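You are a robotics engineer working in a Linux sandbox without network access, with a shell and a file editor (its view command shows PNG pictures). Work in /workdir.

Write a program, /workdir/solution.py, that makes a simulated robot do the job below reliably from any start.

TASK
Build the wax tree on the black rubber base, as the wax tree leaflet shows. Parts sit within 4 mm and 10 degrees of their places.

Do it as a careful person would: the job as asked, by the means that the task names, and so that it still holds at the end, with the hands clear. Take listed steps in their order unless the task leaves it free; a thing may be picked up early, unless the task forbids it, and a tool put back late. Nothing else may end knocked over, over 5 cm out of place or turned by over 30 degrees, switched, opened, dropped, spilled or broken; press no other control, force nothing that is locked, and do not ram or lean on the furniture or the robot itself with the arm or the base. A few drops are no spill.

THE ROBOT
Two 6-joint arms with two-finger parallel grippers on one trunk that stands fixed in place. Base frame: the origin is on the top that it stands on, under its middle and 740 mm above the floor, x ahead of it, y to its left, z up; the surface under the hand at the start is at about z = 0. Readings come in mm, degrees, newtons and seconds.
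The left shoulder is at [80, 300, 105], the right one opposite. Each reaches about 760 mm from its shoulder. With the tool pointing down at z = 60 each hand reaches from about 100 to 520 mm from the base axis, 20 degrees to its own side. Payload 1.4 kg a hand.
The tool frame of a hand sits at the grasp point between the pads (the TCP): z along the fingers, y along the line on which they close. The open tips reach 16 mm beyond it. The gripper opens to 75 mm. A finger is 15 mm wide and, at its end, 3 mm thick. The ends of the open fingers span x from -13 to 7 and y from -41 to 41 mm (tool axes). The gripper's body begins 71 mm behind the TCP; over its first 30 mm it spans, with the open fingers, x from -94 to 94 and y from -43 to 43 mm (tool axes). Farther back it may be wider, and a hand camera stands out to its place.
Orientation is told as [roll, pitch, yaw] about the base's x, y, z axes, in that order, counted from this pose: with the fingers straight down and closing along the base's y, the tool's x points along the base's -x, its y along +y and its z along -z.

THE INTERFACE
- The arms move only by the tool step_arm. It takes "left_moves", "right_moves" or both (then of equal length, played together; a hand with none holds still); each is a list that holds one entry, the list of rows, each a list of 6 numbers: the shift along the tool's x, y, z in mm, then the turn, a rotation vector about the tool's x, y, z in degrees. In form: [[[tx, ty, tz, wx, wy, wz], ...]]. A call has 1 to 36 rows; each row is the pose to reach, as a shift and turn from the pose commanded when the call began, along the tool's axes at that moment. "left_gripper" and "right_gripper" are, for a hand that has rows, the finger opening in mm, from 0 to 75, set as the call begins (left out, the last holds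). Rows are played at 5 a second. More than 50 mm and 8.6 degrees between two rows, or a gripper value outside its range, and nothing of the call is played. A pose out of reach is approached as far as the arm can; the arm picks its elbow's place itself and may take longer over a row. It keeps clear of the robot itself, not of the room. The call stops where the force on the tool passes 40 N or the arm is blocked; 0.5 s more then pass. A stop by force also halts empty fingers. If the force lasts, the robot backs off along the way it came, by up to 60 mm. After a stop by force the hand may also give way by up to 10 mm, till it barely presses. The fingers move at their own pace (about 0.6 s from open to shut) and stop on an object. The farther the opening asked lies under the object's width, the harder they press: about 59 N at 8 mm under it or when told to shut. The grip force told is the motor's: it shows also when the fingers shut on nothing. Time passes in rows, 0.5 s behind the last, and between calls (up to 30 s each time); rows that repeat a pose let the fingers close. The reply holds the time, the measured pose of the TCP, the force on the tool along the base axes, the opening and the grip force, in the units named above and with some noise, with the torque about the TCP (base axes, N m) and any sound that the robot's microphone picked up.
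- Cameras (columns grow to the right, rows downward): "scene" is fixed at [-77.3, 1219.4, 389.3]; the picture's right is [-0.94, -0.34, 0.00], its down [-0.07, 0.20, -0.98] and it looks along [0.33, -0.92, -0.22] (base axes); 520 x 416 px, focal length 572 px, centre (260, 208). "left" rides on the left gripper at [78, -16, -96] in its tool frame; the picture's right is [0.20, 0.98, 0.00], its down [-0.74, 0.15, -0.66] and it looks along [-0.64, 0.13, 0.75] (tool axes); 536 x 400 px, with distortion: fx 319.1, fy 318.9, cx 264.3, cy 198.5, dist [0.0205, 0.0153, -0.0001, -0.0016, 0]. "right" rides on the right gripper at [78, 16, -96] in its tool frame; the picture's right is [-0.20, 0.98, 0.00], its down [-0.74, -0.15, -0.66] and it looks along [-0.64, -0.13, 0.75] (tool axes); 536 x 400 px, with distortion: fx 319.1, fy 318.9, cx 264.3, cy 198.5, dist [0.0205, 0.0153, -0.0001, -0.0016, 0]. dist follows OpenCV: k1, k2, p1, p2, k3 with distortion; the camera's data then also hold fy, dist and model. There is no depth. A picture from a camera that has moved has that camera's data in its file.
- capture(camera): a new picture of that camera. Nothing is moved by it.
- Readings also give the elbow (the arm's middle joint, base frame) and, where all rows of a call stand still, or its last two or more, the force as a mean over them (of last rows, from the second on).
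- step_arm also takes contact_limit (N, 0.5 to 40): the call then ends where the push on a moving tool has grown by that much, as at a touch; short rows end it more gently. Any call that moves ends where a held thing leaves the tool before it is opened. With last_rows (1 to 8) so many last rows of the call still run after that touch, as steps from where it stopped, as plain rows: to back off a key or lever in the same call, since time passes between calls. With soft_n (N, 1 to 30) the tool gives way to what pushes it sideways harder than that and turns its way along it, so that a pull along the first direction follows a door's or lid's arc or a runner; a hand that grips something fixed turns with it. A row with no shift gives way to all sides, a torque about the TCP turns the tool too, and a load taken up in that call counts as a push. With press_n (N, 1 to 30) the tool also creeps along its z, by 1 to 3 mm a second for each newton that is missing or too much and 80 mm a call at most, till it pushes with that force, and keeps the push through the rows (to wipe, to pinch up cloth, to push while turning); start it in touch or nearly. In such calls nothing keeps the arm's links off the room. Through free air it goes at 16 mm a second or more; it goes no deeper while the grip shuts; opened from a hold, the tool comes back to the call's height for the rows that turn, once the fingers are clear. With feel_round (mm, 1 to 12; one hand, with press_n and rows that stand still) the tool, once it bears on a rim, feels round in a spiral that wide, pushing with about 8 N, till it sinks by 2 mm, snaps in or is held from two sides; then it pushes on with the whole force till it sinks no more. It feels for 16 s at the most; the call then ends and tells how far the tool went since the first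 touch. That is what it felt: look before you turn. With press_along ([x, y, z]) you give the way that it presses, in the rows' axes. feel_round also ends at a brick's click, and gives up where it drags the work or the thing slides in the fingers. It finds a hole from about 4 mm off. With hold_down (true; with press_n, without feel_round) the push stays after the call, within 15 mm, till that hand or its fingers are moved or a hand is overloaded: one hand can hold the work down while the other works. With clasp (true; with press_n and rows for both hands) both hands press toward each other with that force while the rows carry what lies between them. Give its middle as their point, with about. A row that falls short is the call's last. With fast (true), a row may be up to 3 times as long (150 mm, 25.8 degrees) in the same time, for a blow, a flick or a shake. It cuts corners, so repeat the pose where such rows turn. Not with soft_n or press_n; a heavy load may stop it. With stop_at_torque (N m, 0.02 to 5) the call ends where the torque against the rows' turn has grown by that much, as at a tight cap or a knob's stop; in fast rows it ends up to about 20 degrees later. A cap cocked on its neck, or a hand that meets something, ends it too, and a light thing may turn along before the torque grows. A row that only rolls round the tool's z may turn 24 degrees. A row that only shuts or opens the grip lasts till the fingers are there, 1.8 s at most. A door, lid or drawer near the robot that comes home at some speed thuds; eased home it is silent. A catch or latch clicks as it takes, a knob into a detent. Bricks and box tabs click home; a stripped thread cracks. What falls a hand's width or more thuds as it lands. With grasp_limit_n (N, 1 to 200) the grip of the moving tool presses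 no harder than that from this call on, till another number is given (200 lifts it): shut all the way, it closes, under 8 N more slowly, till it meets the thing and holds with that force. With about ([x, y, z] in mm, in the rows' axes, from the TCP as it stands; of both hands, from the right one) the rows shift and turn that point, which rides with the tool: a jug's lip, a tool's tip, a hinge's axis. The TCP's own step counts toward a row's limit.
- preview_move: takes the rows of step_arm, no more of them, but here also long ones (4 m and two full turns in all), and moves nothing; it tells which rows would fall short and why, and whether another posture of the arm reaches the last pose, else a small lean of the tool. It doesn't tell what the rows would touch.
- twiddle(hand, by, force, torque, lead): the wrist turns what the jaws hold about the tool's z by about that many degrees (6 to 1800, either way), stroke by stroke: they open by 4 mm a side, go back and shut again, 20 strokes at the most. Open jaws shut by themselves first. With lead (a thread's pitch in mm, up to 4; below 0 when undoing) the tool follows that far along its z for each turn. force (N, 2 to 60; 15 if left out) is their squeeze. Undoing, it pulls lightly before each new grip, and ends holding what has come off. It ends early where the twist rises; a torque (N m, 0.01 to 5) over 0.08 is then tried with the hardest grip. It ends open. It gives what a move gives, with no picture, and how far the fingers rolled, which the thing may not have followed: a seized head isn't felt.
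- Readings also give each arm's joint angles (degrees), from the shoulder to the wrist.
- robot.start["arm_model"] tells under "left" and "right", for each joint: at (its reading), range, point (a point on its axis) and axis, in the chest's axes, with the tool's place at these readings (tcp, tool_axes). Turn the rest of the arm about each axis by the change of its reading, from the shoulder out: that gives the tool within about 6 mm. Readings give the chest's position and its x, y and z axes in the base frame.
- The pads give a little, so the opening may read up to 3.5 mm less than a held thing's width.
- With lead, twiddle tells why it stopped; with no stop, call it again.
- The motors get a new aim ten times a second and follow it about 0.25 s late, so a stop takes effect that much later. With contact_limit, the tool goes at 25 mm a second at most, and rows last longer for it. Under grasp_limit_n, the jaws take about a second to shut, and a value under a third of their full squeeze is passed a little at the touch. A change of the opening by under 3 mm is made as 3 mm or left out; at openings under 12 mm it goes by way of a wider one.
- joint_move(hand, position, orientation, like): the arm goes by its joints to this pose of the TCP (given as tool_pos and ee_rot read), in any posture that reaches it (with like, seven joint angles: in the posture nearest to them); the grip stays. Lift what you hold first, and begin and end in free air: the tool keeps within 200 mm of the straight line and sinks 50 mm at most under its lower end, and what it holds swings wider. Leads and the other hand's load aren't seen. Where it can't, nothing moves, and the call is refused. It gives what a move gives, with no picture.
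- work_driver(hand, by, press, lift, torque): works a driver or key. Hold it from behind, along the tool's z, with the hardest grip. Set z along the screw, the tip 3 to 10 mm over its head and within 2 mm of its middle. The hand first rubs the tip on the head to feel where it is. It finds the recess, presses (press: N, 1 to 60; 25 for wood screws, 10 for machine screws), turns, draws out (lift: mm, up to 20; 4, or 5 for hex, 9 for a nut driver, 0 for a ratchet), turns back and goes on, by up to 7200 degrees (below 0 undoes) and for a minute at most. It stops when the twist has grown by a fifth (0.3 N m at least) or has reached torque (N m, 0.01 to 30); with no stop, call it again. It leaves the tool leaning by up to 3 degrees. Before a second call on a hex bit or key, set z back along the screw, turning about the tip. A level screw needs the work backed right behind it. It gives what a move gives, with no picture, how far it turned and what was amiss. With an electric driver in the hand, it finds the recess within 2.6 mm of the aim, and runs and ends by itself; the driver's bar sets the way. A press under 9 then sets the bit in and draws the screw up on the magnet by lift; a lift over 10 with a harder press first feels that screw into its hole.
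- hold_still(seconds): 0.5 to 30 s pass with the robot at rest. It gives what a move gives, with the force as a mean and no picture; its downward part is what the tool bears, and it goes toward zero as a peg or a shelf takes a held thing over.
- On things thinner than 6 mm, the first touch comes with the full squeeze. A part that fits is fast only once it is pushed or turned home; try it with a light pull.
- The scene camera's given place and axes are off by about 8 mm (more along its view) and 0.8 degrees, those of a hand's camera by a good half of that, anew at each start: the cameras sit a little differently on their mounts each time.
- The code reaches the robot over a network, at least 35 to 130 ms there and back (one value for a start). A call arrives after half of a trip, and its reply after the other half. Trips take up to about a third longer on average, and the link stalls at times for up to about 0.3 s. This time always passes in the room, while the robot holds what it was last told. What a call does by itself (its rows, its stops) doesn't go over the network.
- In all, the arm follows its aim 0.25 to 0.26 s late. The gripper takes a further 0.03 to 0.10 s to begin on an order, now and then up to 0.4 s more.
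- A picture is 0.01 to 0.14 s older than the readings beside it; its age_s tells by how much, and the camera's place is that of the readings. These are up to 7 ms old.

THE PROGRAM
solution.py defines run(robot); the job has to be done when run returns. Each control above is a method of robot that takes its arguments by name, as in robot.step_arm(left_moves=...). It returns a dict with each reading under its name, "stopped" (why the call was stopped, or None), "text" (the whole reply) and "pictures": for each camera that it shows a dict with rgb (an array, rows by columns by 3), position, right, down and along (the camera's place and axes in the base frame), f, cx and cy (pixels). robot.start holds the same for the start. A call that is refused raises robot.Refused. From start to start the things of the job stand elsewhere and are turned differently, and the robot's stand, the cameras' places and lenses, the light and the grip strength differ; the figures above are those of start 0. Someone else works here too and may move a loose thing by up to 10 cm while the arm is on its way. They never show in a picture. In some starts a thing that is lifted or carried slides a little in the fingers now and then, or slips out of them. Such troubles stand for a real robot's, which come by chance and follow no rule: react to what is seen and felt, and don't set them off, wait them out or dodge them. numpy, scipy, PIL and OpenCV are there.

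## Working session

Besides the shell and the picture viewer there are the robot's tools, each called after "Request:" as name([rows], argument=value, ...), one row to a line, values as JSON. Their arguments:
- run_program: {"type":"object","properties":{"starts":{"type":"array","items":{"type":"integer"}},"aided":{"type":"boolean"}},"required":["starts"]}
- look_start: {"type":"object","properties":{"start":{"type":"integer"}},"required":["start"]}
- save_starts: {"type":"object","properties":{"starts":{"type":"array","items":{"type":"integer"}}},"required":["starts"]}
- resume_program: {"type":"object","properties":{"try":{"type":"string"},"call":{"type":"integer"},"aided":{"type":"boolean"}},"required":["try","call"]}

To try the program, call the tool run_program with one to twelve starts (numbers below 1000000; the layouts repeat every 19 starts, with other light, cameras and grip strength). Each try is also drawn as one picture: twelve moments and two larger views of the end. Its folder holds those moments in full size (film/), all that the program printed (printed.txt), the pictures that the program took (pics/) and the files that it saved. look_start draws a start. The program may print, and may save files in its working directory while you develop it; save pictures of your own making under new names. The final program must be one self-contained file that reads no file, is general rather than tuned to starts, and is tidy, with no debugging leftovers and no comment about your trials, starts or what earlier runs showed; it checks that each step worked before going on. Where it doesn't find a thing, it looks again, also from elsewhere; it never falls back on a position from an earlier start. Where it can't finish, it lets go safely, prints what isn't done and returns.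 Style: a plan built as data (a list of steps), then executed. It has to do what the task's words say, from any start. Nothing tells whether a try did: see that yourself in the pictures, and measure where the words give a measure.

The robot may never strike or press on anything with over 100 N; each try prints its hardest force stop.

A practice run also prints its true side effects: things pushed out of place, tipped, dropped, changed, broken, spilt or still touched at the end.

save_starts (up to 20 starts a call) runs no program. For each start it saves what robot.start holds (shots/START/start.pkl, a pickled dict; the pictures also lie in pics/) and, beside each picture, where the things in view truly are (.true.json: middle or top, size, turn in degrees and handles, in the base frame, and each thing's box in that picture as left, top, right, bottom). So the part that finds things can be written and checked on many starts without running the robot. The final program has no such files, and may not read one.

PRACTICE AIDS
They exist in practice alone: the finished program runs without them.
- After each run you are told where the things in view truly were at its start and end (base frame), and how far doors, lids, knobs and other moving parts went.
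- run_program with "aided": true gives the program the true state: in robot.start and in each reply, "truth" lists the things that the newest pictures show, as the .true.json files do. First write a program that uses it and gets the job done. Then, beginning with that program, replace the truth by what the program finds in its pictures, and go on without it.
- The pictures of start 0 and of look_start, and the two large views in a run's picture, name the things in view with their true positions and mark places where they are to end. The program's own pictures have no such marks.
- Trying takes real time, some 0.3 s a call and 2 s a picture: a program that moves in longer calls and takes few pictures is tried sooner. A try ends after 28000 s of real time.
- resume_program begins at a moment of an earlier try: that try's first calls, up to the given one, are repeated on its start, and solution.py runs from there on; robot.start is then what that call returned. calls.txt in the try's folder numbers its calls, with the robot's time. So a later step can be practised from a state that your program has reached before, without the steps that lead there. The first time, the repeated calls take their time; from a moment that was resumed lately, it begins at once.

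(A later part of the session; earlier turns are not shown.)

```bash
cd /workdir && cat src/j_plan.py && cat solution.py && cat dev/util.py && cat dev/sum.sh dev/lg.sh dev/part.sh dev/build.sh dev/ed.py
```

```text
# ---------------------------------------------------------------- the job

Step = namedtuple('Step', 'title part count level seats')
Step.__doc__ = """Sets some parts of one kind. The seats are poses on the part of the trunk at that level; the base is at 0."""

CUPS = [spoke @ shift([0, CUP_CIRCLE, 3.4]) for spoke in SPOKES]
PLAN = [
    Step('set the sprue button into the base', 'button', 1, 0, [shift(8.1 * Z)]),
    Step('set the first wheel on the button', 'wheel', 1, 1, [shift(30 * Z) @ turn(yaw * Z) for yaw in range(0, 72, 6)]),
    Step('set the rings into the first wheel', 'ring', 5, 2, CUPS),
    Step('set the second wheel on the first', 'wheel', 1, 2, [shift(46 * Z)]),
    Step('set the crescents into the second wheel', 'crescent', 5, 3, CUPS),
    Step('set the third wheel on the second', 'wheel', 1, 3, [shift(46 * Z)]),
    Step('set the drops into the third wheel', 'drop', 5, 4, CUPS),
    Step('set the star on top', 'star', 1, 4, [shift(46 * Z) @ spoke for spoke in SPOKES]),
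]


class Builder(Fitter):
    """Works through a plan, and sets right what goes wrong on the way."""

    WELL_SEATED, SEATED = (2.5, 2.5, 10, 5), (4, 4, 10, 10)  # bounds for `Seat.offset`
    AWKWARD = 90  # a transfer that costs more may be better made by way of the table
    SPARE_TRIES = 16

    def __init__(self, robot, plan):
        super().__init__(robot)
        self.plan = plan

    def trunk(self):
        """The base and the parts that are stacked on its axis, from below."""
        bases = sorted(self.loose('base'), key=lambda base: (len(self.borne(base)), len(base.sights)))[-1:]
        parts = [thing for base in bases for thing in self.borne(base) if not thing.kind.foot]
        return bases + sorted(parts, key=lambda thing: len(thing.stack()))

    def seats(self, step):
        return [Seat(parent, pose) for parent in self.trunk()[step.level:][:1] for pose in step.seats]

    def sitting(self, step):
        """The parts that a step has set so far, with their seats."""
        seats = self.seats(step)
        return {thing: min(seats, key=lambda seat: sum(seat.offset(thing)))
                for thing in self.things if seats and thing.parent is seats[0].parent and thing.name == step.part}

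    def holds(self, step):
        return sum(np.less(seat.offset(thing), self.SEATED).all() for thing, seat in self.sitting(step).items()) == step.count

    def missing(self, step):
        """What has yet to be found before a step; before the first one that is the whole kit."""
        steps, used = [step] if step.level else self.plan, self.trunk()[1:step.level + 1]
        wanted = Counter(['base'] + ['leaflet'] * (not step.level) + [each.part for each in steps for _ in range(each.count)])
        return wanted - Counter(thing.name for thing in self.things
                                if thing.proven and thing not in used and (thing.parent or not thing.misses))

    def outlook(self, step, seat):
        """How awkward the patterns of the later steps will be if this step's part goes into a seat."""
        cost = 0
        for later in self.plan:
            if later.count > 1 and self.loose(later.part):
                parts = sorted(self.loose(later.part), key=lambda thing: thing.pose[0, 3])
                thing, tier = parts[len(parts) // 2], seat.pose @ shift(46 * (later.level - step.level - 1) * Z)
                transfers = self.transfers(thing, thing.pose, [Seat(seat.parent, tier @ pose) for pose in later.seats])
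                cost += sum(min(transfer.cost, 60) ** 2 / 30 for transfer in transfers)
        return cost

    def choose(self, step, things, seats):
        """The next transfer: the easiest where there is a choice, and the hardest first where all have to be made."""
        table = [self.transfers(thing, thing.place(), seats) for thing in things]
        by_seat, by_thing = ([best for best in map(cheapest, rows) if best.cost < self.AWKWARD] for rows in (zip(*table), table))
        if not by_seat:
            return cheapest(sum(table, []) + [self.relay(thing, seats) for thing in things])
        if step.count > 1:
            return max(by_seat + by_thing, key=lambda transfer: transfer.cost)
        return min(by_seat, key=lambda transfer: transfer.cost + (len(by_seat) > 1 and self.outlook(step, transfer.seat)))

    def fetch(self, step, things, seats):
        if not things or not seats:
            raise Trouble(f'no {step.part} or no seat for it is to be seen')
        transfer = self.choose(step, things, seats)
        if transfer.cost == np.inf:
            raise Trouble(f'no hand can bring a {step.part} to its seat')
        self.pick(transfer.arm, transfer.thing, transfer.grasp, transfer.width)
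        self.deliver(transfer.arm, [transfer.seat])

    def advance(self, step):
        """Sets one more part of a step, or sets one again that is askew. Tells whether all sit well."""
        sitting = self.sitting(step)
        askew = [thing for thing, seat in sitting.items()
                 if np.greater(seat.offset(thing), self.WELL_SEATED if len(thing.tries) < 3 else self.SEATED).any()]
        free = [seat for seat in self.seats(step) if not any(seat.pose is taken.pose for taken in sitting.values())]
        holders = [arm for arm in self.arms if arm.held]
        if holders:
            self.deliver(holders[0], free)
        elif len(sitting) < step.count:
            self.fetch(step, self.loose(step.part), free)
        elif askew:
            self.fetch(step, askew[:1], [sitting[askew[0]]])
        else:
            return True
        return False

    def recover(self, step):
        """Gets the hands clear after a mishap, and feels whether they still hold anything."""
        for arm in self.arms:
            if arm.held:
                arm.grip(0)
                arm.held.loosen(self.jolt(arm.held))
                if arm.opening < 2:
                    self.lose(arm, self.seats(step))
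            if self.clearance(arm, arm.joints[None], arm.opening, self.obstacles(arm.held))[0] < 15 or arm.tool.place()[2, 3] < 70:
                arm.lift(45)
            self.look(arm, explore=True)

    def persist(self, step, action, tries):
        """Repeats an action till it succeeds, and recovers from its troubles. Tells whether it did."""
        troubled = False
        for _ in range(tries):
            try:
                if troubled:
                    troubled = False
                    self.recover(step)
                if action():
                    return True
            except (Trouble, self.robot.Refused) as trouble:
                print(f'Trying again: {trouble}.')
                troubled = True
        return False

    def do(self, step):
        def attempt():
            self.survey(lambda: not self.missing(step))
            return self.advance(step)

        return self.persist(step, attempt, step.count + self.SPARE_TRIES)

    def withdraw(self):
        """Puts down what a hand still holds, and folds the arms."""
        for arm in self.arms:
            if arm.held:
                self.deliver(arm, [])
            self.travel(arm, TUCKED)
        return True

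    def build(self):
        """Gives the steps that are not done."""
        for arm in self.arms:
            arm.settle()
            self.look(arm, explore=True)
        if all(self.do(step) for step in self.plan):
            for step in self.plan:
                if step.level == self.plan[-1].level and not self.holds(step):
                    self.do(step)
        self.persist(self.plan[-1], self.withdraw, 4)
        return [step for step in self.plan if not self.holds(step)]


def run(robot):
    undone = Builder(robot, PLAN).build()
    for step in undone:
        print(f'Not done: {step.title}.')
    if not undone:
        print('The wax tree stands as the leaflet shows it.')
import sys; sys.path.insert(0,'/workdir/dev')
from util import *
import traceback
def run(robot):
    R=Rec(robot);instrument(R)
    try: wax.run(R)
    except Exception: traceback.print_exc(file=sys.stdout)
    print('\n'*60+' '*3000)
import sys,pickle,time,re
sys.path.insert(0,'/workdir/x');sys.path.insert(0,'/workdir/dev')
import wax
from wax import *
from sheet import sheet
np.set_printoptions(precision=2,suppress=True,linewidth=200)
def overlay(W,arm,pic,sc=2,gamma=.8):
    im=cv2.resize((255*(pic.rgb.clip(0,255)/255)**gamma).astype(np.uint8),None,fx=sc,fy=sc,interpolation=cv2.INTER_CUBIC)
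    hands,things=W.solids(arm)
    for t,s in list(things.items())+[(None,h) for h in hands]:
        P,N=pic.contour(s,W.hiding(arm,t) if t else [])
        c=(255,128,0) if t is None else (255,0,255) if t.misses else (0,255,255) if t.proven else (255,255,255)
        for u in((pic.pixels(carry(s.pose,P))+.5)*sc).astype(int): im[u[1],u[0]]=c;im[u[1],u[0]-1]=c
    return im[::-1,::-1].copy()
def desc(t):
    T=t.place();return f"{t.name}({T[0,3]:.1f},{T[1,3]:.1f},{T[2,3]:.1f} y{heading(T[:3,0]):.0f} l{lean(T):.1f} e{len(t.sights)} m{len(t.misses)})"
class Rec:
    """robot proxy that counts calls and logs replies"""
    def __init__(s,robot):
        s._r=robot;s.start=robot.start;s.Refused=robot.Refused;s.n=0;s.last=robot.start;s.log=[];s.t0=time.time();s.truth=None;s.where={}
    def __getattr__(s,name):
        if name.startswith('_'): raise AttributeError(name)
        def f(**k):
            s.n+=1;r=getattr(s._r,name)(**k)
            if name!='capture': s.last=r
            else: s.truth=r.get('truth')
            ex={a:b for a,b in r.items() if not a.startswith(('left','right','chest','truth','pictures','text','time_s')) and b}
            if ex: print('   !!',s.n,name,ex)
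            tx=[l for l in r['text'].splitlines() if not l.startswith(('left_','right_','chest','time_s','truth'))]
            key=re.sub(r'[-0-9.]','',str(tx)[:150])
            if tx and name=='step_arm' and (key not in s.where or 'short' in key): print('   !!',s.n,str(tx)[:400]);s.where[key]=1
            for t in r.get('truth') or []:
                if 'base' in t['name'] or 'board' in t['name']:
                    p=np.array(t['centre']);q=s.where.get(t['name'],p)
                    if norm(p-q)>1.9: print('   !! moved',s.n,t['name'],q,p)
                    s.where[t['name']]=p
            return r
        return f
    def __getstate__(s): return {'n':s.n}
def snap(W,arm,tag):
    cv2.imwrite(f'o_{W.robot.n:04d}_{arm.side[0]}_{tag}.jpg',overlay(W,arm,W.lastpic)[...,::-1],[1,92])
_cap=World.capture
def cap(s,arm):
    World.lastpic=_cap(s,arm);return World.lastpic
World.capture=cap
def save(W,extra=None):
    pickle.dump((W,extra),open(f'ck_{W.robot.n}.pkl','wb'));print('CHECKPOINT',W.robot.n)
def load(path,R):
    W,extra=pickle.load(open(path,'rb'));R.n=W.robot.n;W.robot=R
    for a in W.arms: a.robot=R
    return W,extra
def instrument(R,every=True):
    ol=World.look;oln=World.learn;ot=World.track;notes=[]
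    def learn(s,rates,fit,floor):
        o=oln(s,rates,fit,floor);notes.append(f'{fit.share:.2f}/{fit.count}/{o[1]:.0f}');return o
    def track(s,p,arm,t,*a):
        M,H=t.seen_from(arm.camera);sg=np.sqrt(np.linalg.eigvalsh((H@s.belief.spread@H.T)[:2,:2])[-1])
        n=len(notes);r=ot(s,p,arm,t,*a)
        if len(notes)>n and t.kind.foot and sg>5: notes[-1]+=f'~{sg:.0f}'
        if len(notes)>n: notes[-1]=t.name[:2]+('*' if t.parent and not isinstance(t.parent,Thing) else '')+notes[-1]
        elif r is False: notes.append(t.name[:2]+'MISS')
        return r
    def look(s,arm,explore=False):
        notes.clear();before=list(s.things);seen=ol(s,arm,explore)
        o=f"{R.n} t{R.last['time_s']} look {arm.side[0]} "+' '.join(notes)
        new=[desc(t) for t in s.things if t not in before];lost=[desc(t) for t in before if t not in s.things]
        if new:o+=f' NEW {new}'
        if lost:o+=f' LOST {lost}'
        print(o)
        f=getattr(World,'focus',None)
        if f and f[0] in s.things:
            t,seat=f;M,H=t.seen_from(seat.parent);print('      in seat',six_of(inv(seat.pose)@M),'sd',np.sqrt(np.diag(H@s.belief.spread@H.T))[:3],'on',six_of(seat.parent.place()) if seat.parent else '')
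        if every: snap(s,arm,'')
        back=inv(arm.camera.place())
        pickle.dump(dict(n=R.n,truth=R.truth,side=arm.side,cam=arm.camera.place(),tools=[(back@a.tool.place(),a.opening) for a in s.arms],things=[(t.name,back@t.place(),seen.get(t),len(t.misses)) for t in s.things]),open('looks.pkl','ab'))
        return seen
    World.look=look;World.learn=learn;World.track=track
    on=Arm.nudge;og=Arm.glide;ogr=Arm.grip;op=Arm.play;om=Arm.mend;osk=Arm.sink;opr=Arm.press;oput=Fitter.put
    def nudge(a,c):
        q=a.joints;tag[0]='nudge';on(a,c);print('      nudge',c,'got',a.joints-q)
    def glide(a,g,*b,**k):
        tag[0]='glide'
        try: og(a,g,*b,**k)
        finally: print('      glide',a.side,g.round(),'err',a.joints-g,a.tool.place()[:3,3].round(),'F',a.force)
    def mend(a,g,r):
        print('      error',r@(g-a.joints));return om(a,g,r)
    def grip(a,*b,**k):
        tag[0]='grip';ogr(a,*b,**k);print('      grip',b,a.opening,R.last[a.side+'_gripper_force'])
    def sink(a,p,d):
        q=a.joints;tag[0]='sink';osk(a,p,d);print(f'      SINK {d:.1f}',a.joints-q,'F',a.force)
    def press(a,g,p,f):
        q=a.joints;tag[0]='press';opr(a,g,p,f);print('      PRESS',f,g-q,'got',a.joints-q,'F',R.log[-2]['F'])
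    def play(a,rows,*b,**k):
        e=dict(n=R.n,side=a.side,tag=tag[0],q0=a.joints,aim0=a.aim,rows=np.vstack(rows),held=a.held and a.held.name)
        op(a,rows,*b,**k);e.update(q1=a.joints,F=a.force);R.log.append(e);pickle.dump(e,open('moves.pkl','ab'))
    def put(s,arm,seat,*b):
        World.focus=(arm.held,seat)
        try: return oput(s,arm,seat,*b)
        finally: World.focus=None
    opick=Fitter.pick;oadv=Builder.advance
    def pick(s,arm,t,g,w):
        print('PICK',R.n,arm.side,desc(t),'width',w,'tilt %.0f'%((180-lean(g))*-np.sign(g[2,0])));opick(s,arm,t,g,w);print('in hand',six_of(t.pose@g))
    def advance(s,step):
        save(s);print('TREE',' '.join(f'{t.name[:2]}({t.pose[2,3]:.1f} l{lean(t.pose):.0f} y{wrap(heading(t.pose[:3,0]),36):.0f})' for t in s.things if isinstance(t.parent,Thing)))
        return oadv(s,step)
    och=Builder.choose
    def choose(s,*a):
        t=time.time();r=och(s,*a);print('choose cost %.0f'%r.cost,'relay' if r.seat and not r.seat.parent else '','%.1f s'%(time.time()-t));return r
    Builder.choose=choose
    Fitter.pick=pick;Builder.advance=advance
    tag=[''];Arm.nudge=nudge;Arm.glide=glide;Arm.grip=grip;Arm.play=play;Arm.mend=mend;Arm.sink=sink;Arm.press=press;Fitter.put=put
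def records(path):
    f=open(path,'rb')
    while True:
        try: yield pickle.load(f)
        except EOFError: return

#!/bin/sh
# sum.sh run [starts]: troubles only
r=$1; shift
for d in ${@:-$(ls -d /workdir/runs/$(printf %03d $r)_* | sed 's/.*start//' | sort -n)}; do echo "== $d  picks $(/workdir/dev/lg.sh $r $d | grep -c ^PICK)"
/workdir/dev/lg.sh $r $d | awk '/^[0-9]+ t/{n=$1} /^PICK/{p=$2" "$3" "substr($4,1,18)} /^Trying|^Traceback|Error|^wax.Trouble|!!|^Not done|^The /{print n" ["p"] "$0}' | cut -c1-170 | awk '{k=$0; sub(/^[^\]]*\]/,"",k); if(k==last){c++}else{if(c)print "   x"c+1; c=0; print}; last=k} END{if(c)print "   x"c+1}'; /workdir/dev/lg.sh $r $d | grep ^TREE | tail -1 | cut -c1-400; done
#!/bin/sh
# lg.sh run : compact log
cat /workdir/runs/$(printf %03d $1)_start${2:-*}/printed.txt | grep -v '^ *$'
#!/bin/sh
# part.sh run start from to [width]
/workdir/dev/lg.sh $1 $2 | awk -v a=$3 -v b=$4 '/^[0-9]+ t/{n=$1} /^CHECKPOINT/{n=$2} n>=a&&n<=b' | cut -c1-${5:-170}
#!/bin/sh
cd /workdir; python3 - <<'P'
import glob
open('dev/wax.py','w').write('\n\n\n'.join(open(f).read().strip('\n') for f in sorted(glob.glob('src/*.py')))+'\n')
P
def ed(f,*pairs):
    f='/workdir/src/'+[x for x in __import__('os').listdir('/workdir/src') if x.startswith(f)][0]
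    s=open(f).read()
    for a,b in zip(pairs[::2],pairs[1::2]):
        assert s.count(a)==1,(f,s.count(a),a)
        s=s.replace(a,b)
    open(f,'w').write(s)
```

```bash
cd /workdir && dev/sum.sh 21 9 | grep -v 'joints allow'; ls runs/021_start9 | grep -v '^o_' | head -60; dev/part.sh 21 9 40 175 200
```

```text
== 9  picks 24
153 [88 left button(349.9,467.7] Trying again: the left hand does not come to rest at its goal.
183 [157 left button(349.7,466.9] Trying again: the fingers did not close on the button.
252 [188 left button(349.6,466.8] Trying again: the left hand does not come to rest at its goal.
   x2
332 [324 left button(349.3,466.4] Trying again: the fingers did not close on the button.
   x3
524 [444 left button(363.2,482.5]    !! moved 525 rubber sprue base [349. 257.  13.] [350. 259.  13.]
935 [916 left crescent(362.6,114] Trying again: the right arm has no free way.
   x6
1145 [1143 left crescent(215.2,468] Trying again: the crescent is not where it should be.
1240 [1143 left crescent(215.2,468] Trying again: no crescent or no seat for it is to be seen.
   x8
1930 [1143 left crescent(215.2,468] Not done: set the crescents into the second wheel.
1930 [1143 left crescent(215.2,468] Not done: set the third wheel on the second.
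1930 [1143 left crescent(215.2,468] Not done: set the drops into the third wheel.
1930 [1143 left crescent(215.2,468] Not done: set the star on top.
TREE bu(8.0 l2 y-15) cr(3.1 l0 y-2) ri(3.0 l0 y-2) wh(29.5 l2 y-1) cr(3.0 l0 y-3) ri(3.0 l1 y-3) cr(3.1 l6 y2) cr(3.0 l0 y1) ri(3.2 l8 y3) ri(3.0 l0 y5) ri(3.0 l0 y2) wh(45.9 l0 y-1)
calls.txt
ck_1005.pkl
ck_1053.pkl
ck_1099.pkl
ck_1125.pkl
ck_1130.pkl
ck_1135.pkl
ck_1143.pkl
ck_1240.pkl
ck_1339.pkl
ck_1438.pkl
ck_1539.pkl
ck_157.pkl
ck_1639.pkl
ck_1738.pkl
ck_1836.pkl
ck_188.pkl
ck_1930.pkl
ck_256.pkl
ck_324.pkl
ck_337.pkl
ck_352.pkl
ck_40.pkl
ck_421.pkl
ck_444.pkl
ck_539.pkl
ck_588.pkl
ck_643.pkl
ck_690.pkl
ck_735.pkl
ck_788.pkl
ck_831.pkl
ck_870.pkl
ck_88.pkl
ck_916.pkl
ck_938.pkl
ck_943.pkl
ck_948.pkl
ck_956.pkl
film
film.png
looks.pkl
moves.pkl
pics
printed.txt
solution.py
40 t72.8 look r ri0.96/25/0 ri1.00/48/1 cr1.00/20/1 ri0.92/49/1 ri0.88/42/1 cr1.00/23/1 st1.00/53/1
CHECKPOINT 40
TREE 
choose cost 104 relay 4.1 s
PICK 40 left button(250.9,247.7,9.5 y77 l90.9 e5 m0) width 19 tilt 117
      glide left [ -7. -25. 135.  46. -12.  -0.] err [-0.04 -0.37  0.08  0.11 -0.12 -0.  ] [268. 244.  85.] F [-0.3  0.5 -1.2]
42 t80.4 look l ba1.00/112/1 bu0.83/69/1 cr0.98/48/3 cr1.00/49/2 ri0.97/64/2 cr0.98/41/1 dr0.86/29/2 le1.00/22/0 ri0.98/60/2 cr1.00/43/1 ri0.87/61/2 dr0.85/26/3 cr0.97/32/0 ri0.96/49/1
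      glide left [ -7. -24. 142.  37. -12.  -0.] err [ 0.05  0.06  0.04  0.24  0.11 -0.03] [270. 245.  51.] F [-1.3 -0.1  0.5]
44 t82.6 look l ba1.00/108/0 bu0.79/73/1 cr0.92/36/1 cr0.98/51/2 ri1.00/27/1 cr1.00/49/1 dr0.96/26/1 ri0.95/66/1 le1.00/16/0 cr1.00/41/0 ri0.96/52/1 dr0.90/29/1 cr1.00/14/1 ri0.98/54/1
      glide left [ -7. -21. 147.  29. -12.  -0.] err [-0.01  0.34 -0.24  0.2   0.12  0.  ] [271. 245.  23.] F [ 1.4 -0.1  0. ]
46 t84.5 look l ba1.00/92/1 bu0.66/77/1 cr1.00/55/2 cr1.00/50/1 dr0.91/23/3 ri0.98/50/1 cr1.00/35/0 ri0.98/46/1 dr1.00/18/1 ri0.89/47/3
      error [ 1.37 -0.54 -1.75 -0.13 -0.57 -0.02]
      nudge [ 0.    0.88  0.   -0.37  0.   -0.34] got [ 0.12  0.61  0.01 -0.6   0.   -0.38]
48 t86.5 look l ba1.00/87/1 bu0.67/75/1 cr0.96/52/2 cr1.00/50/1 dr0.91/23/2 ri0.98/48/1 cr1.00/38/0 ri0.96/46/1 dr1.00/17/1 ri0.93/44/2
      error [-1.3  -0.02 -0.94 -0.04 -0.42 -0.12]
      nudge [ 0.    0.3   0.    0.3   0.   -0.05] got [-0.07 -0.    0.    0.    0.01 -0.02]
50 t87.8 look l ba1.00/90/0 bu0.64/76/0 cr0.94/53/2 cr1.00/51/1 dr0.91/23/1 ri1.00/49/1 cr1.00/38/0 ri0.98/44/1 dr0.94/17/1 ri0.98/43/1
      error [-1.29  0.01 -0.95 -0.05 -0.45 -0.12]
      nudge [0.  0.3 0.  0.3 0.  0. ] got [-0.02  0.   -0.   -0.   -0.01  0.02]
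52 t89.2 look l ba1.00/90/0 bu0.67/76/0 cr0.96/53/2 cr1.00/51/1 dr0.91/23/1 ri0.92/50/1 cr1.00/38/0 ri0.96/45/0 dr1.00/17/1 ri0.98/45/1
      error [-1.29 -0.   -0.96 -0.05 -0.46 -0.12]
      nudge [0.  0.3 0.  0.3 0.  0. ] got [ 0.11 -0.    0.    0.    0.03  0.  ]
54 t90.6 look l ba1.00/86/1 bu0.66/76/0 cr0.94/53/1 cr1.00/51/1 dr0.91/23/1 ri0.94/50/1 cr1.00/38/0 ri0.96/47/0 dr1.00/17/1 ri0.98/45/1
      error [-1.31 -0.03 -0.95 -0.05 -0.48 -0.12]
      nudge [ 0.    0.3  -0.    0.3   0.   -0.05] got [ 0.07  0.19 -0.16  0.11 -0.04 -0.01]
56 t91.9 look l ba1.00/86/1 bu0.64/80/0 cr0.96/50/1 cr1.00/53/1 dr0.91/23/2 ri0.98/46/1 cr1.00/39/1 ri0.93/44/1 dr1.00/17/1 ri0.94/47/2
      error [-1.37 -0.03 -0.94 -0.07 -0.58 -0.12]
      nudge [ 0.    0.29 -0.    0.32  0.   -0.04] got [ 0.08  0.21 -0.2   0.19  0.02 -0.01]
58 t93.3 look l ba1.00/82/2 bu0.65/81/1 cr0.96/54/2 cr0.98/49/1 dr0.91/23/2 ri0.98/46/2 cr0.97/40/1 ri0.98/47/1 dr1.00/17/1 ri0.90/51/2
      error [-1.44 -0.03 -0.95 -0.08 -0.69 -0.11]
      nudge [ 0.    0.29  0.    0.33  0.   -0.04] got [-0.09  0.4  -0.33  0.29  0.    0.  ]
60 t94.7 look l ba1.00/86/0 bu0.67/81/1 cr0.96/54/1 cr1.00/45/1 dr0.91/23/1 ri1.00/44/1 cr0.97/39/1 ri0.98/51/1 dr1.00/17/0 ri0.92/48/2
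      error [-1.56  0.01 -0.92 -0.11 -0.9  -0.12]
      nudge [0.   0.28 0.   0.35 0.   0.  ] got [-0.09  0.04 -0.05  0.01 -0.    0.  ]
62 t96.1 look l ba1.00/89/0 bu0.69/80/1 cr0.91/55/1 cr1.00/45/1 dr0.91/23/1 ri0.95/44/0 cr1.00/38/1 ri0.96/50/3 dr1.00/17/0 ri0.90/49/2
      error [-1.6   0.04 -0.9  -0.13 -0.93 -0.12]
      nudge [0.   0.   0.35 0.   0.   0.  ] got [ 0.11 -0.    0.    0.    0.01  0.01]
64 t97.5 look l ba1.00/83/1 bu0.67/81/1 cr0.93/55/1 cr1.00/45/1 dr0.91/23/2 ri0.95/44/0 cr1.00/38/1 ri0.98/47/2 dr1.00/17/0 ri0.92/49/1
      error [-1.59  0.   -0.91 -0.13 -0.96 -0.13]
      nudge [0.   0.   0.35 0.   0.   0.  ] got [-0.02 -0.05  0.02 -0.02 -0.01 -0.01]
66 t98.8 look l ba1.00/87/0 bu0.67/82/1 cr0.98/55/1 cr1.00/44/1 dr0.91/23/1 ri0.93/44/0 cr1.00/38/1 ri0.96/47/2 dr1.00/17/0 ri0.94/49/2
      error [-1.58  0.01 -0.92 -0.13 -0.97 -0.13]
      nudge [0.   0.   0.35 0.   0.   0.  ] got [-0.02 -0.02 -0.   -0.01 -0.01 -0.01]
68 t100.2 look l ba1.00/87/0 bu0.66/82/0 cr0.93/55/1 cr1.00/45/1 dr0.91/23/1 ri0.98/45/0 cr1.00/38/0 ri0.98/46/2 dr1.00/17/0 ri0.92/49/1
      error [-1.59  0.02 -0.92 -0.14 -0.97 -0.13]
      nudge [0.   0.   0.35 0.   0.   0.  ] got [-0.01 -0.08  0.1  -0.08 -0.01 -0.01]
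70 t101.6 look l ba1.00/88/0 bu0.68/80/0 cr0.95/55/0 cr1.00/44/1 dr0.91/23/1 ri0.96/46/0 cr0.97/39/1 ri1.00/46/1 dr1.00/17/1 ri0.92/49/2
      error [-1.58  0.02 -0.92 -0.13 -0.93 -0.14]
      nudge [0.   0.   0.35 0.   0.   0.  ] got [ 0.02  0.   -0.   -0.    0.01  0.01]
72 t103.0 look l ba1.00/86/0 bu0.67/81/0 cr0.94/54/0 cr0.98/45/1 dr0.91/23/1 ri0.96/45/0 cr1.00/38/1 ri1.00/46/2 dr0.94/17/1 ri0.94/49/2
      error [-1.58  0.01 -0.92 -0.13 -0.95 -0.14]
      nudge [0.   0.   0.35 0.   0.   0.  ] got [ 0.08 -0.03  0.   -0.   -0.03  0.09]
74 t104.3 look l ba0.98/85/1 bu0.68/81/0 cr0.94/54/1 cr1.00/44/1 dr0.91/23/1 ri0.98/46/0 cr1.00/38/1 ri1.00/46/1 dr0.94/17/0 ri0.94/49/2
      error [-1.59 -0.04 -0.91 -0.13 -0.94 -0.13]
      nudge [ 0.   -0.    0.35  0.    0.   -0.1 ] got [-0.05 -0.4   0.36 -0.32  0.01 -0.11]
76 t105.7 look l ba0.99/88/0 bu0.66/82/0 cr0.94/53/1 cr1.00/48/1 dr0.91/23/1 ri0.98/45/0 cr0.97/39/0 ri1.00/51/0 dr0.94/18/1 ri0.96/48/2
      grip (0,) 17.7 27.3
78 t108.0 look l ba1.00/70/0 bu*0.62/58/0 cr0.96/53/1 cr1.00/48/1 dr0.92/24/1 ri0.96/45/0 le1.00/16/0 cr0.98/41/1 ri1.00/51/1 dr1.00/18/1 cr1.00/38/2 ri0.96/46/2
      glide left [ -7. -24. 136.  44. -12.  -1.] err [ 0.01 -0.19  0.42 -0.33 -0.08  0.13] [272. 244.  75.] F [-0.2 -0.9 -1.5]
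80 t110.8 look l bu*0.98/61/0 ba1.00/108/0 cr0.98/45/1 cr1.00/49/0 ri0.96/52/2 cr1.00/42/0 dr0.93/30/1 le1.00/30/1 ri1.00/60/2 cr1.00/39/1 ri0.98/60/1 dr0.93/28/2 cr0.97/38/0 ri0.96/50/0
in hand [ 2.71 -0.42  0.42  0.41 -1.02  0.81]
      glide left [ 29.  -1. 112.  55.  19. -64.] err [-0.    0.06 -0.03  0.06 -0.15 -0.13] [316. 463.  95.] F [-0.1  0.3  0.7]
      glide left [ 29.   5. 113.  48.  23. -80.] err [ 0.06 -0.15  0.39 -0.16 -0.07  0.32] [340. 488.  65.] F [1.  0.7 0. ]
83 t119.0 look l bu*0.97/61/1 wh0.97/183/1 wh0.97/168/2
      glide left [ 29.   9. 120.  38.  23. -80.] err [ 0.03  0.    0.22 -0.22 -0.1   0.23] [341. 489.  23.] F [ 0.7  0.7 -0.1]
      grip (np.float64(21.0),) 20.7 0.1
      grip (np.float64(29.7),) 29.6 0.0
      glide left [ 29.   5. 111.  50.  23. -79.] err [-0.11  0.22 -0.15  0.01  0.02 -0.18] [342. 489.  77.] F [ 0.   0.1 -0.1]
88 t126.1 look l wh0.96/185/0 wh0.98/167/1 bu1.00/73/0
CHECKPOINT 88
TREE 
choose cost 45  0.1 s
PICK 88 left button(349.9,467.7,9.4 y-163 l89.9 e8 m0) width 10 tilt 51
      glide left [ 42.  11.  98.  70.  -2. -51.] err [-0.14 -0.03  0.07 -0.48  0.27  0.  ] [307. 473. 101.] F [0.6 0.  0.1]
      glide left [ 54.  36.  79.  83. -28. -48.] err [ 0.01 -0.04  0.01  0.21  0.18  0.13] [335. 509.  81.] F [-0.8 -1.6  0.1]
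91 t132.2 look l wh0.89/130/2 wh0.84/135/2 bu1.00/79/1 dr1.00/28/3 dr1.00/19/1
      glide left [ 54.  43.  77.  84. -29. -48.] err [ 0.12 -0.   -0.35  0.5   0.23  0.23] [336. 508.  50.] F [-1.7 -0.2  0. ]
93 t134.2 look l wh0.80/114/4 wh0.89/146/0 bu0.98/87/2 dr1.00/22/0
      glide left [ 54.  47.  78.  81. -29. -48.] err [ 0.29  0.31 -0.08  0.27  0.04  0.09] [336. 507.  19.] F [ 0.4  1.8 -0.8]
95 t136.1 look l wh0.86/74/2 wh0.93/174/1 bu0.85/107/5
      error [ 2.62 -0.69 -1.15  0.28 -0.26 -0.08]
      nudge [ 0.    0.56  0.   -0.17 -0.9   0.  ] got [ 0.07  0.21 -0.18  0.19 -0.73  0.02]
97 t137.9 look l wh0.84/73/2 wh0.92/164/0 bu0.89/107/3
      error [ 0.9   0.06 -1.84  0.68 -0.09 -0.21]
      nudge [ 0.    0.47 -0.   -0.1   0.   -0.37] got [ 0.13  0.34 -0.47  0.5  -0.06 -0.12]
99 t139.1 look l wh0.88/85/0 wh0.93/165/0 bu0.90/105/2
      error [ 0.67  0.14 -2.17  0.96 -0.2  -0.25]
      nudge [ 0.    0.59 -0.   -0.14 -0.12  0.  ] got [ 0.06  0.12 -0.1   0.2  -0.31  0.03]
101 t140.4 look l wh0.85/78/0 wh0.91/167/0 bu0.88/104/1
      error [ 0.27  0.22 -2.58  1.17 -0.16 -0.33]
      nudge [ 0.    0.67  0.   -0.12  0.    0.  ] got [-0.01 -0.02  0.    0.01 -0.09 -0.03]
103 t142.2 look l wh0.86/80/1 wh0.91/163/0 bu0.88/104/1
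      error [ 0.25  0.23 -2.62  1.19 -0.15 -0.34]
      nudge [ 0.    0.68  0.   -0.12  0.    0.  ] got [-0.03 -0.01 -0.01  0.01  0.01  0.02]
105 t144.1 look l wh0.86/78/1 wh0.91/164/0 bu0.88/104/2
      error [ 0.23  0.25 -2.62  1.21 -0.16 -0.34]
      nudge [ 0.    0.68  0.   -0.12  0.    0.  ] got [-0.01  0.    0.   -0.   -0.01 -0.  ]
107 t145.9 look l wh0.85/79/1 wh0.92/162/0 bu0.88/104/2
      error [ 0.16  0.27 -2.64  1.21 -0.16 -0.35]
      nudge [ 0.    0.65 -0.   -0.23  0.    0.73] got [-0.05  0.    0.01 -0.29 -0.01  0.48]
109 t147.8 look l wh0.86/75/1 wh0.93/171/0 bu0.90/106/1
      error [-0.13 -0.55 -2.23  1.01  0.1  -0.25]
      nudge [0.   0.62 0.   0.   0.   0.44] got [ 0.01  0.   -0.02  0.07 -0.02  0.22]
111 t149.7 look l wh0.84/76/1 wh0.93/168/0 bu0.92/105/2
      error [ 0.2  -0.28 -2.36  1.05  0.16 -0.18]
      nudge [0.   0.66 0.   0.   0.   0.  ] got [0. 0. 0. 0. 0. 0.]
113 t151.5 look l wh0.84/77/1 wh0.92/167/0 bu0.93/107/2
      error [ 0.21 -0.26 -2.37  1.07  0.16 -0.18]
      nudge [0.   0.66 0.   0.   0.   0.  ] got [0. 0. 0. 0. 0. 0.]
115 t153.3 look l wh0.84/78/1 wh0.92/167/0 bu0.92/106/2
      error [ 0.2  -0.26 -2.37  1.08  0.17 -0.18]
      nudge [0.   0.66 0.   0.   0.   0.  ] got [ 0.1  -0.    0.01  0.    0.    0.  ]
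117 t155.1 look l wh0.84/83/0 wh0.92/167/0 bu0.91/105/1
      error [ 0.22 -0.27 -2.39  1.1   0.17 -0.19]
      nudge [0.   0.67 0.   0.   0.   0.  ] got [-0.02  0.01 -0.    0.01  0.01 -0.01]
119 t156.9 look l wh0.85/79/0 wh0.93/167/0 bu0.91/105/1
      error [ 0.23 -0.23 -2.39  1.12  0.16 -0.19]
      nudge [0.   0.67 0.   0.   0.   0.  ] got [ 0.01 -0.    0.01  0.    0.01  0.01]
121 t158.8 look l wh0.86/81/0 wh0.93/167/0 bu0.91/105/1
      error [ 0.24 -0.22 -2.41  1.12  0.17 -0.19]
      nudge [0.   0.67 0.   0.   0.   0.  ] got [ 0.01  0.   -0.01 -0.    0.   -0.  ]
123 t160.6 look l wh0.87/80/0 wh0.93/167/0 bu0.90/105/1
      error [ 0.24 -0.2  -2.42  1.13  0.16 -0.19]
      nudge [0.   0.68 0.   0.   0.   0.  ] got [-0.02 -0.    0.01  0.   -0.01 -0.  ]
125 t162.4 look l wh0.83/78/0 wh0.93/167/0 bu0.90/105/1
      error [ 0.24 -0.19 -2.45  1.14  0.17 -0.19]
      nudge [0.   0.68 0.   0.   0.   0.  ] got [ 0.04 -0.    0.    0.   -0.   -0.01]
127 t164.2 look l wh0.85/81/0 wh0.93/168/0 bu0.91/102/2
      error [ 0.27 -0.18 -2.46  1.14  0.16 -0.19]
      nudge [0.   0.69 0.   0.   0.   0.  ] got [-0.01  0.   -0.01 -0.   -0.01 -0.01]
129 t166.0 look l wh0.86/82/0 wh0.92/169/0 bu0.92/103/2
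      error [ 0.26 -0.16 -2.47  1.14  0.16 -0.19]
      nudge [0.   0.69 0.   0.   0.   0.  ] got [0. 0. 0. 0. 0. 0.]
131 t167.8 look l wh0.88/82/0 wh0.93/169/0 bu0.91/102/1
      error [ 0.26 -0.14 -2.49  1.14  0.16 -0.19]
      nudge [0.   0.69 0.   0.   0.   0.  ] got [-0.01 -0.    0.01  0.   -0.    0.  ]
133 t169.6 look l wh0.88/79/0 wh0.92/167/0 bu0.90/104/1
      error [ 0.24 -0.13 -2.49  1.15  0.15 -0.19]
      nudge [0.  0.7 0.  0.  0.  0. ] got [ 0.05  0.   -0.   -0.   -0.    0.01]
135 t171.4 look l wh0.89/82/0 wh0.92/167/0 bu0.89/104/1
      error [ 0.26 -0.1  -2.52  1.16  0.16 -0.19]
      nudge [0.  0.7 0.  0.  0.  0. ] got [ 0.03 -0.01  0.01  0.02  0.02  0.01]
137 t173.2 look l wh0.90/83/1 wh0.92/168/0 bu0.90/104/1
      error [ 0.27 -0.1  -2.52  1.15  0.15 -0.19]
      nudge [0.  0.7 0.  0.  0.  0. ] got [-0.07  0.01 -0.   -0.01 -0.01 -0.02]
139 t175.0 look l wh0.91/77/0 wh0.91/167/0 bu0.89/104/1
      error [ 0.28 -0.07 -2.53  1.15  0.14 -0.19]
      nudge [ 0.    0.71  0.    0.    0.   -0.1 ] got [ 0.01  0.    0.    0.01 -0.   -0.21]
141 t176.8 look l wh0.86/81/0 wh0.93/163/0 bu0.90/104/1
      error [ 0.09 -0.11 -2.54  1.17  0.07 -0.24]
      nudge [0.   0.71 0.   0.   0.   0.12] got [-0.02 -0.01  0.01 -0.01 -0.01  0.03]
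143 t178.7 look l wh0.85/80/0 wh0.92/165/0 bu0.89/104/1
      error [ 0.13 -0.09 -2.53  1.16  0.08 -0.23]
      nudge [0.   0.71 0.   0.   0.   0.  ] got [-0.02  0.01 -0.01  0.01  0.01 -0.01]
145 t180.5 look l wh0.85/78/0 wh0.93/166/0 bu0.90/104/1
      error [ 0.13 -0.08 -2.55  1.17  0.07 -0.23]
      nudge [0.   0.71 0.   0.   0.   0.  ] got [ 0.04  0.02 -0.03  0.06  0.01  0.08]
147 t182.3 look l wh0.88/81/0 wh0.92/168/1 bu0.90/104/1
      error [ 0.15 -0.07 -2.57  1.19  0.08 -0.23]
      nudge [0.   0.72 0.   0.   0.   0.  ] got [-0.01 -0.01  0.   -0.    0.01 -0.06]
149 t184.1 look l wh0.85/81/0 wh0.93/163/0 bu0.90/103/1
      error [ 0.16 -0.05 -2.58  1.18  0.07 -0.23]
      nudge [0.   0.72 0.   0.   0.   0.  ] got [ 0.06  0.    0.   -0.   -0.02 -0.01]
151 t185.9 look l wh0.87/84/1 wh0.94/163/0 bu0.90/103/1
      error [ 0.15 -0.04 -2.6   1.19  0.08 -0.23]
      nudge [0.   0.73 0.   0.   0.   0.  ] got [-0.07 -0.    0.    0.    0.02  0.01]
153 t187.7 look l wh0.86/77/0 wh0.93/165/0 bu0.89/104/1
      error [ 0.15 -0.01 -2.6   1.18  0.07 -0.23]
      nudge [0.   0.73 0.   0.   0.   0.  ] got [-0.09  0.06 -0.03 -0.01 -0.03 -0.02]
Trying again: the left hand does not come to rest at its goal.
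      glide left [ 55.  40.  79.  83. -30. -48.] err [-0.03  0.17 -0.2   0.32 -0.01  0.  ] [338. 507.  66.] F [0.3 0.  0.4]
156 t191.8 look l wh0.88/123/0 wh0.81/139/0 bu0.99/83/2 dr1.00/31/2 dr0.89/18/2
157 t191.8 look r st1.00/53/0 ri1.00/26/0 ri0.98/53/0 cr0.95/22/0 ri0.94/49/1 ri0.89/46/1 cr1.00/26/1
CHECKPOINT 157
TREE 
choose cost 52  0.1 s
PICK 157 left button(349.7,466.9,8.6 y-163 l89.5 e9 m0) width 10 tilt 51
      glide left [ 54.  36.  79.  83. -28. -48.] err [ 0.19 -0.44  0.09  0.05 -0.08 -0.21] [335. 508.  85.] F [ 0.4 -1.  -0.5]
159 t194.0 look l wh0.86/129/0 wh0.80/138/1 bu1.00/74/2 dr0.96/27/1 dr0.96/24/1
      glide left [ 54.  43.  78.  84. -28. -48.] err [ 0.14 -0.5   0.53  0.06 -0.11 -0.24] [336. 506.  50.] F [-2.  -2.7  0.5]
161 t196.0 look l wh0.76/110/2 wh0.93/127/0 bu1.00/87/1 dr1.00/29/2
      glide left [ 54.  47.  78.  81. -28. -48.] err [ 0.16 -0.13 -0.23 -0.34 -0.06 -0.25] [339. 509.  20.] F [0.  1.7 0.4]
163 t197.9 look l wh0.85/85/1 wh0.94/171/1 bu0.90/104/1
      error [-0.21 -2.21 -2.47  0.04 -0.06 -0.13]
      nudge [-0.22  0.78 -0.    0.25  0.    0.56] got [-0.3   0.73  0.04  1.52  0.02  0.7 ]
165 t199.7 look l wh0.90/59/1 wh0.92/153/0 bu0.96/109/4
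      error [ 1.87  6.45 -2.04  0.86 -0.47  0.26]
      nudge [ 0.   -0.35  0.   -1.52  0.88 -0.44] got [-0.02 -0.14 -0.03 -0.79  0.29 -0.51]
167 t201.5 look l wh0.80/70/1 wh0.91/158/0 bu0.96/110/3
      error [ 0.1   3.15 -0.87  0.3  -0.39  0.15]
      nudge [ 0.24  0.    0.   -0.51  0.08  0.  ] got [ 0.04  0.01 -0.02 -0.03 -0.01  0.  ]
169 t202.9 look l wh0.82/69/0 wh0.90/160/1 bu0.95/110/2
      error [ 0.    2.94 -0.86  0.29 -0.37  0.14]
      nudge [ 0.22  0.    0.   -0.47  0.12  0.  ] got [-0.01  0.    0.01 -0.07 -0.07 -0.01]
171 t204.2 look l wh0.87/70/0 wh0.92/162/0 bu0.95/110/5
      error [-0.17  2.67 -0.8   0.25 -0.34  0.13]
      nudge [ 0.21  0.    0.   -0.4   0.14  0.  ] got [ 0.08 -0.01  0.02 -0.08 -0.01  0.01]
173 t205.5 look l wh0.83/67/0 wh0.92/163/0 bu0.96/110/4
      error [-0.19  2.26 -0.76  0.21 -0.31  0.12]
      nudge [ 0.16  0.    0.   -0.35  0.17  0.  ] got [ 0.05  0.   -0.   -0.02 -0.    0.01]
175 t206.7 look l wh0.86/69/1 wh0.89/162/0 bu0.95/111/2
      error [-0.16  1.92 -0.69  0.17 -0.28  0.12]
      nudge [ 0.13  0.    0.   -0.3   0.16  0.  ] got [-0.   -0.   -0.02 -0.02 -0.01  0.02]
```

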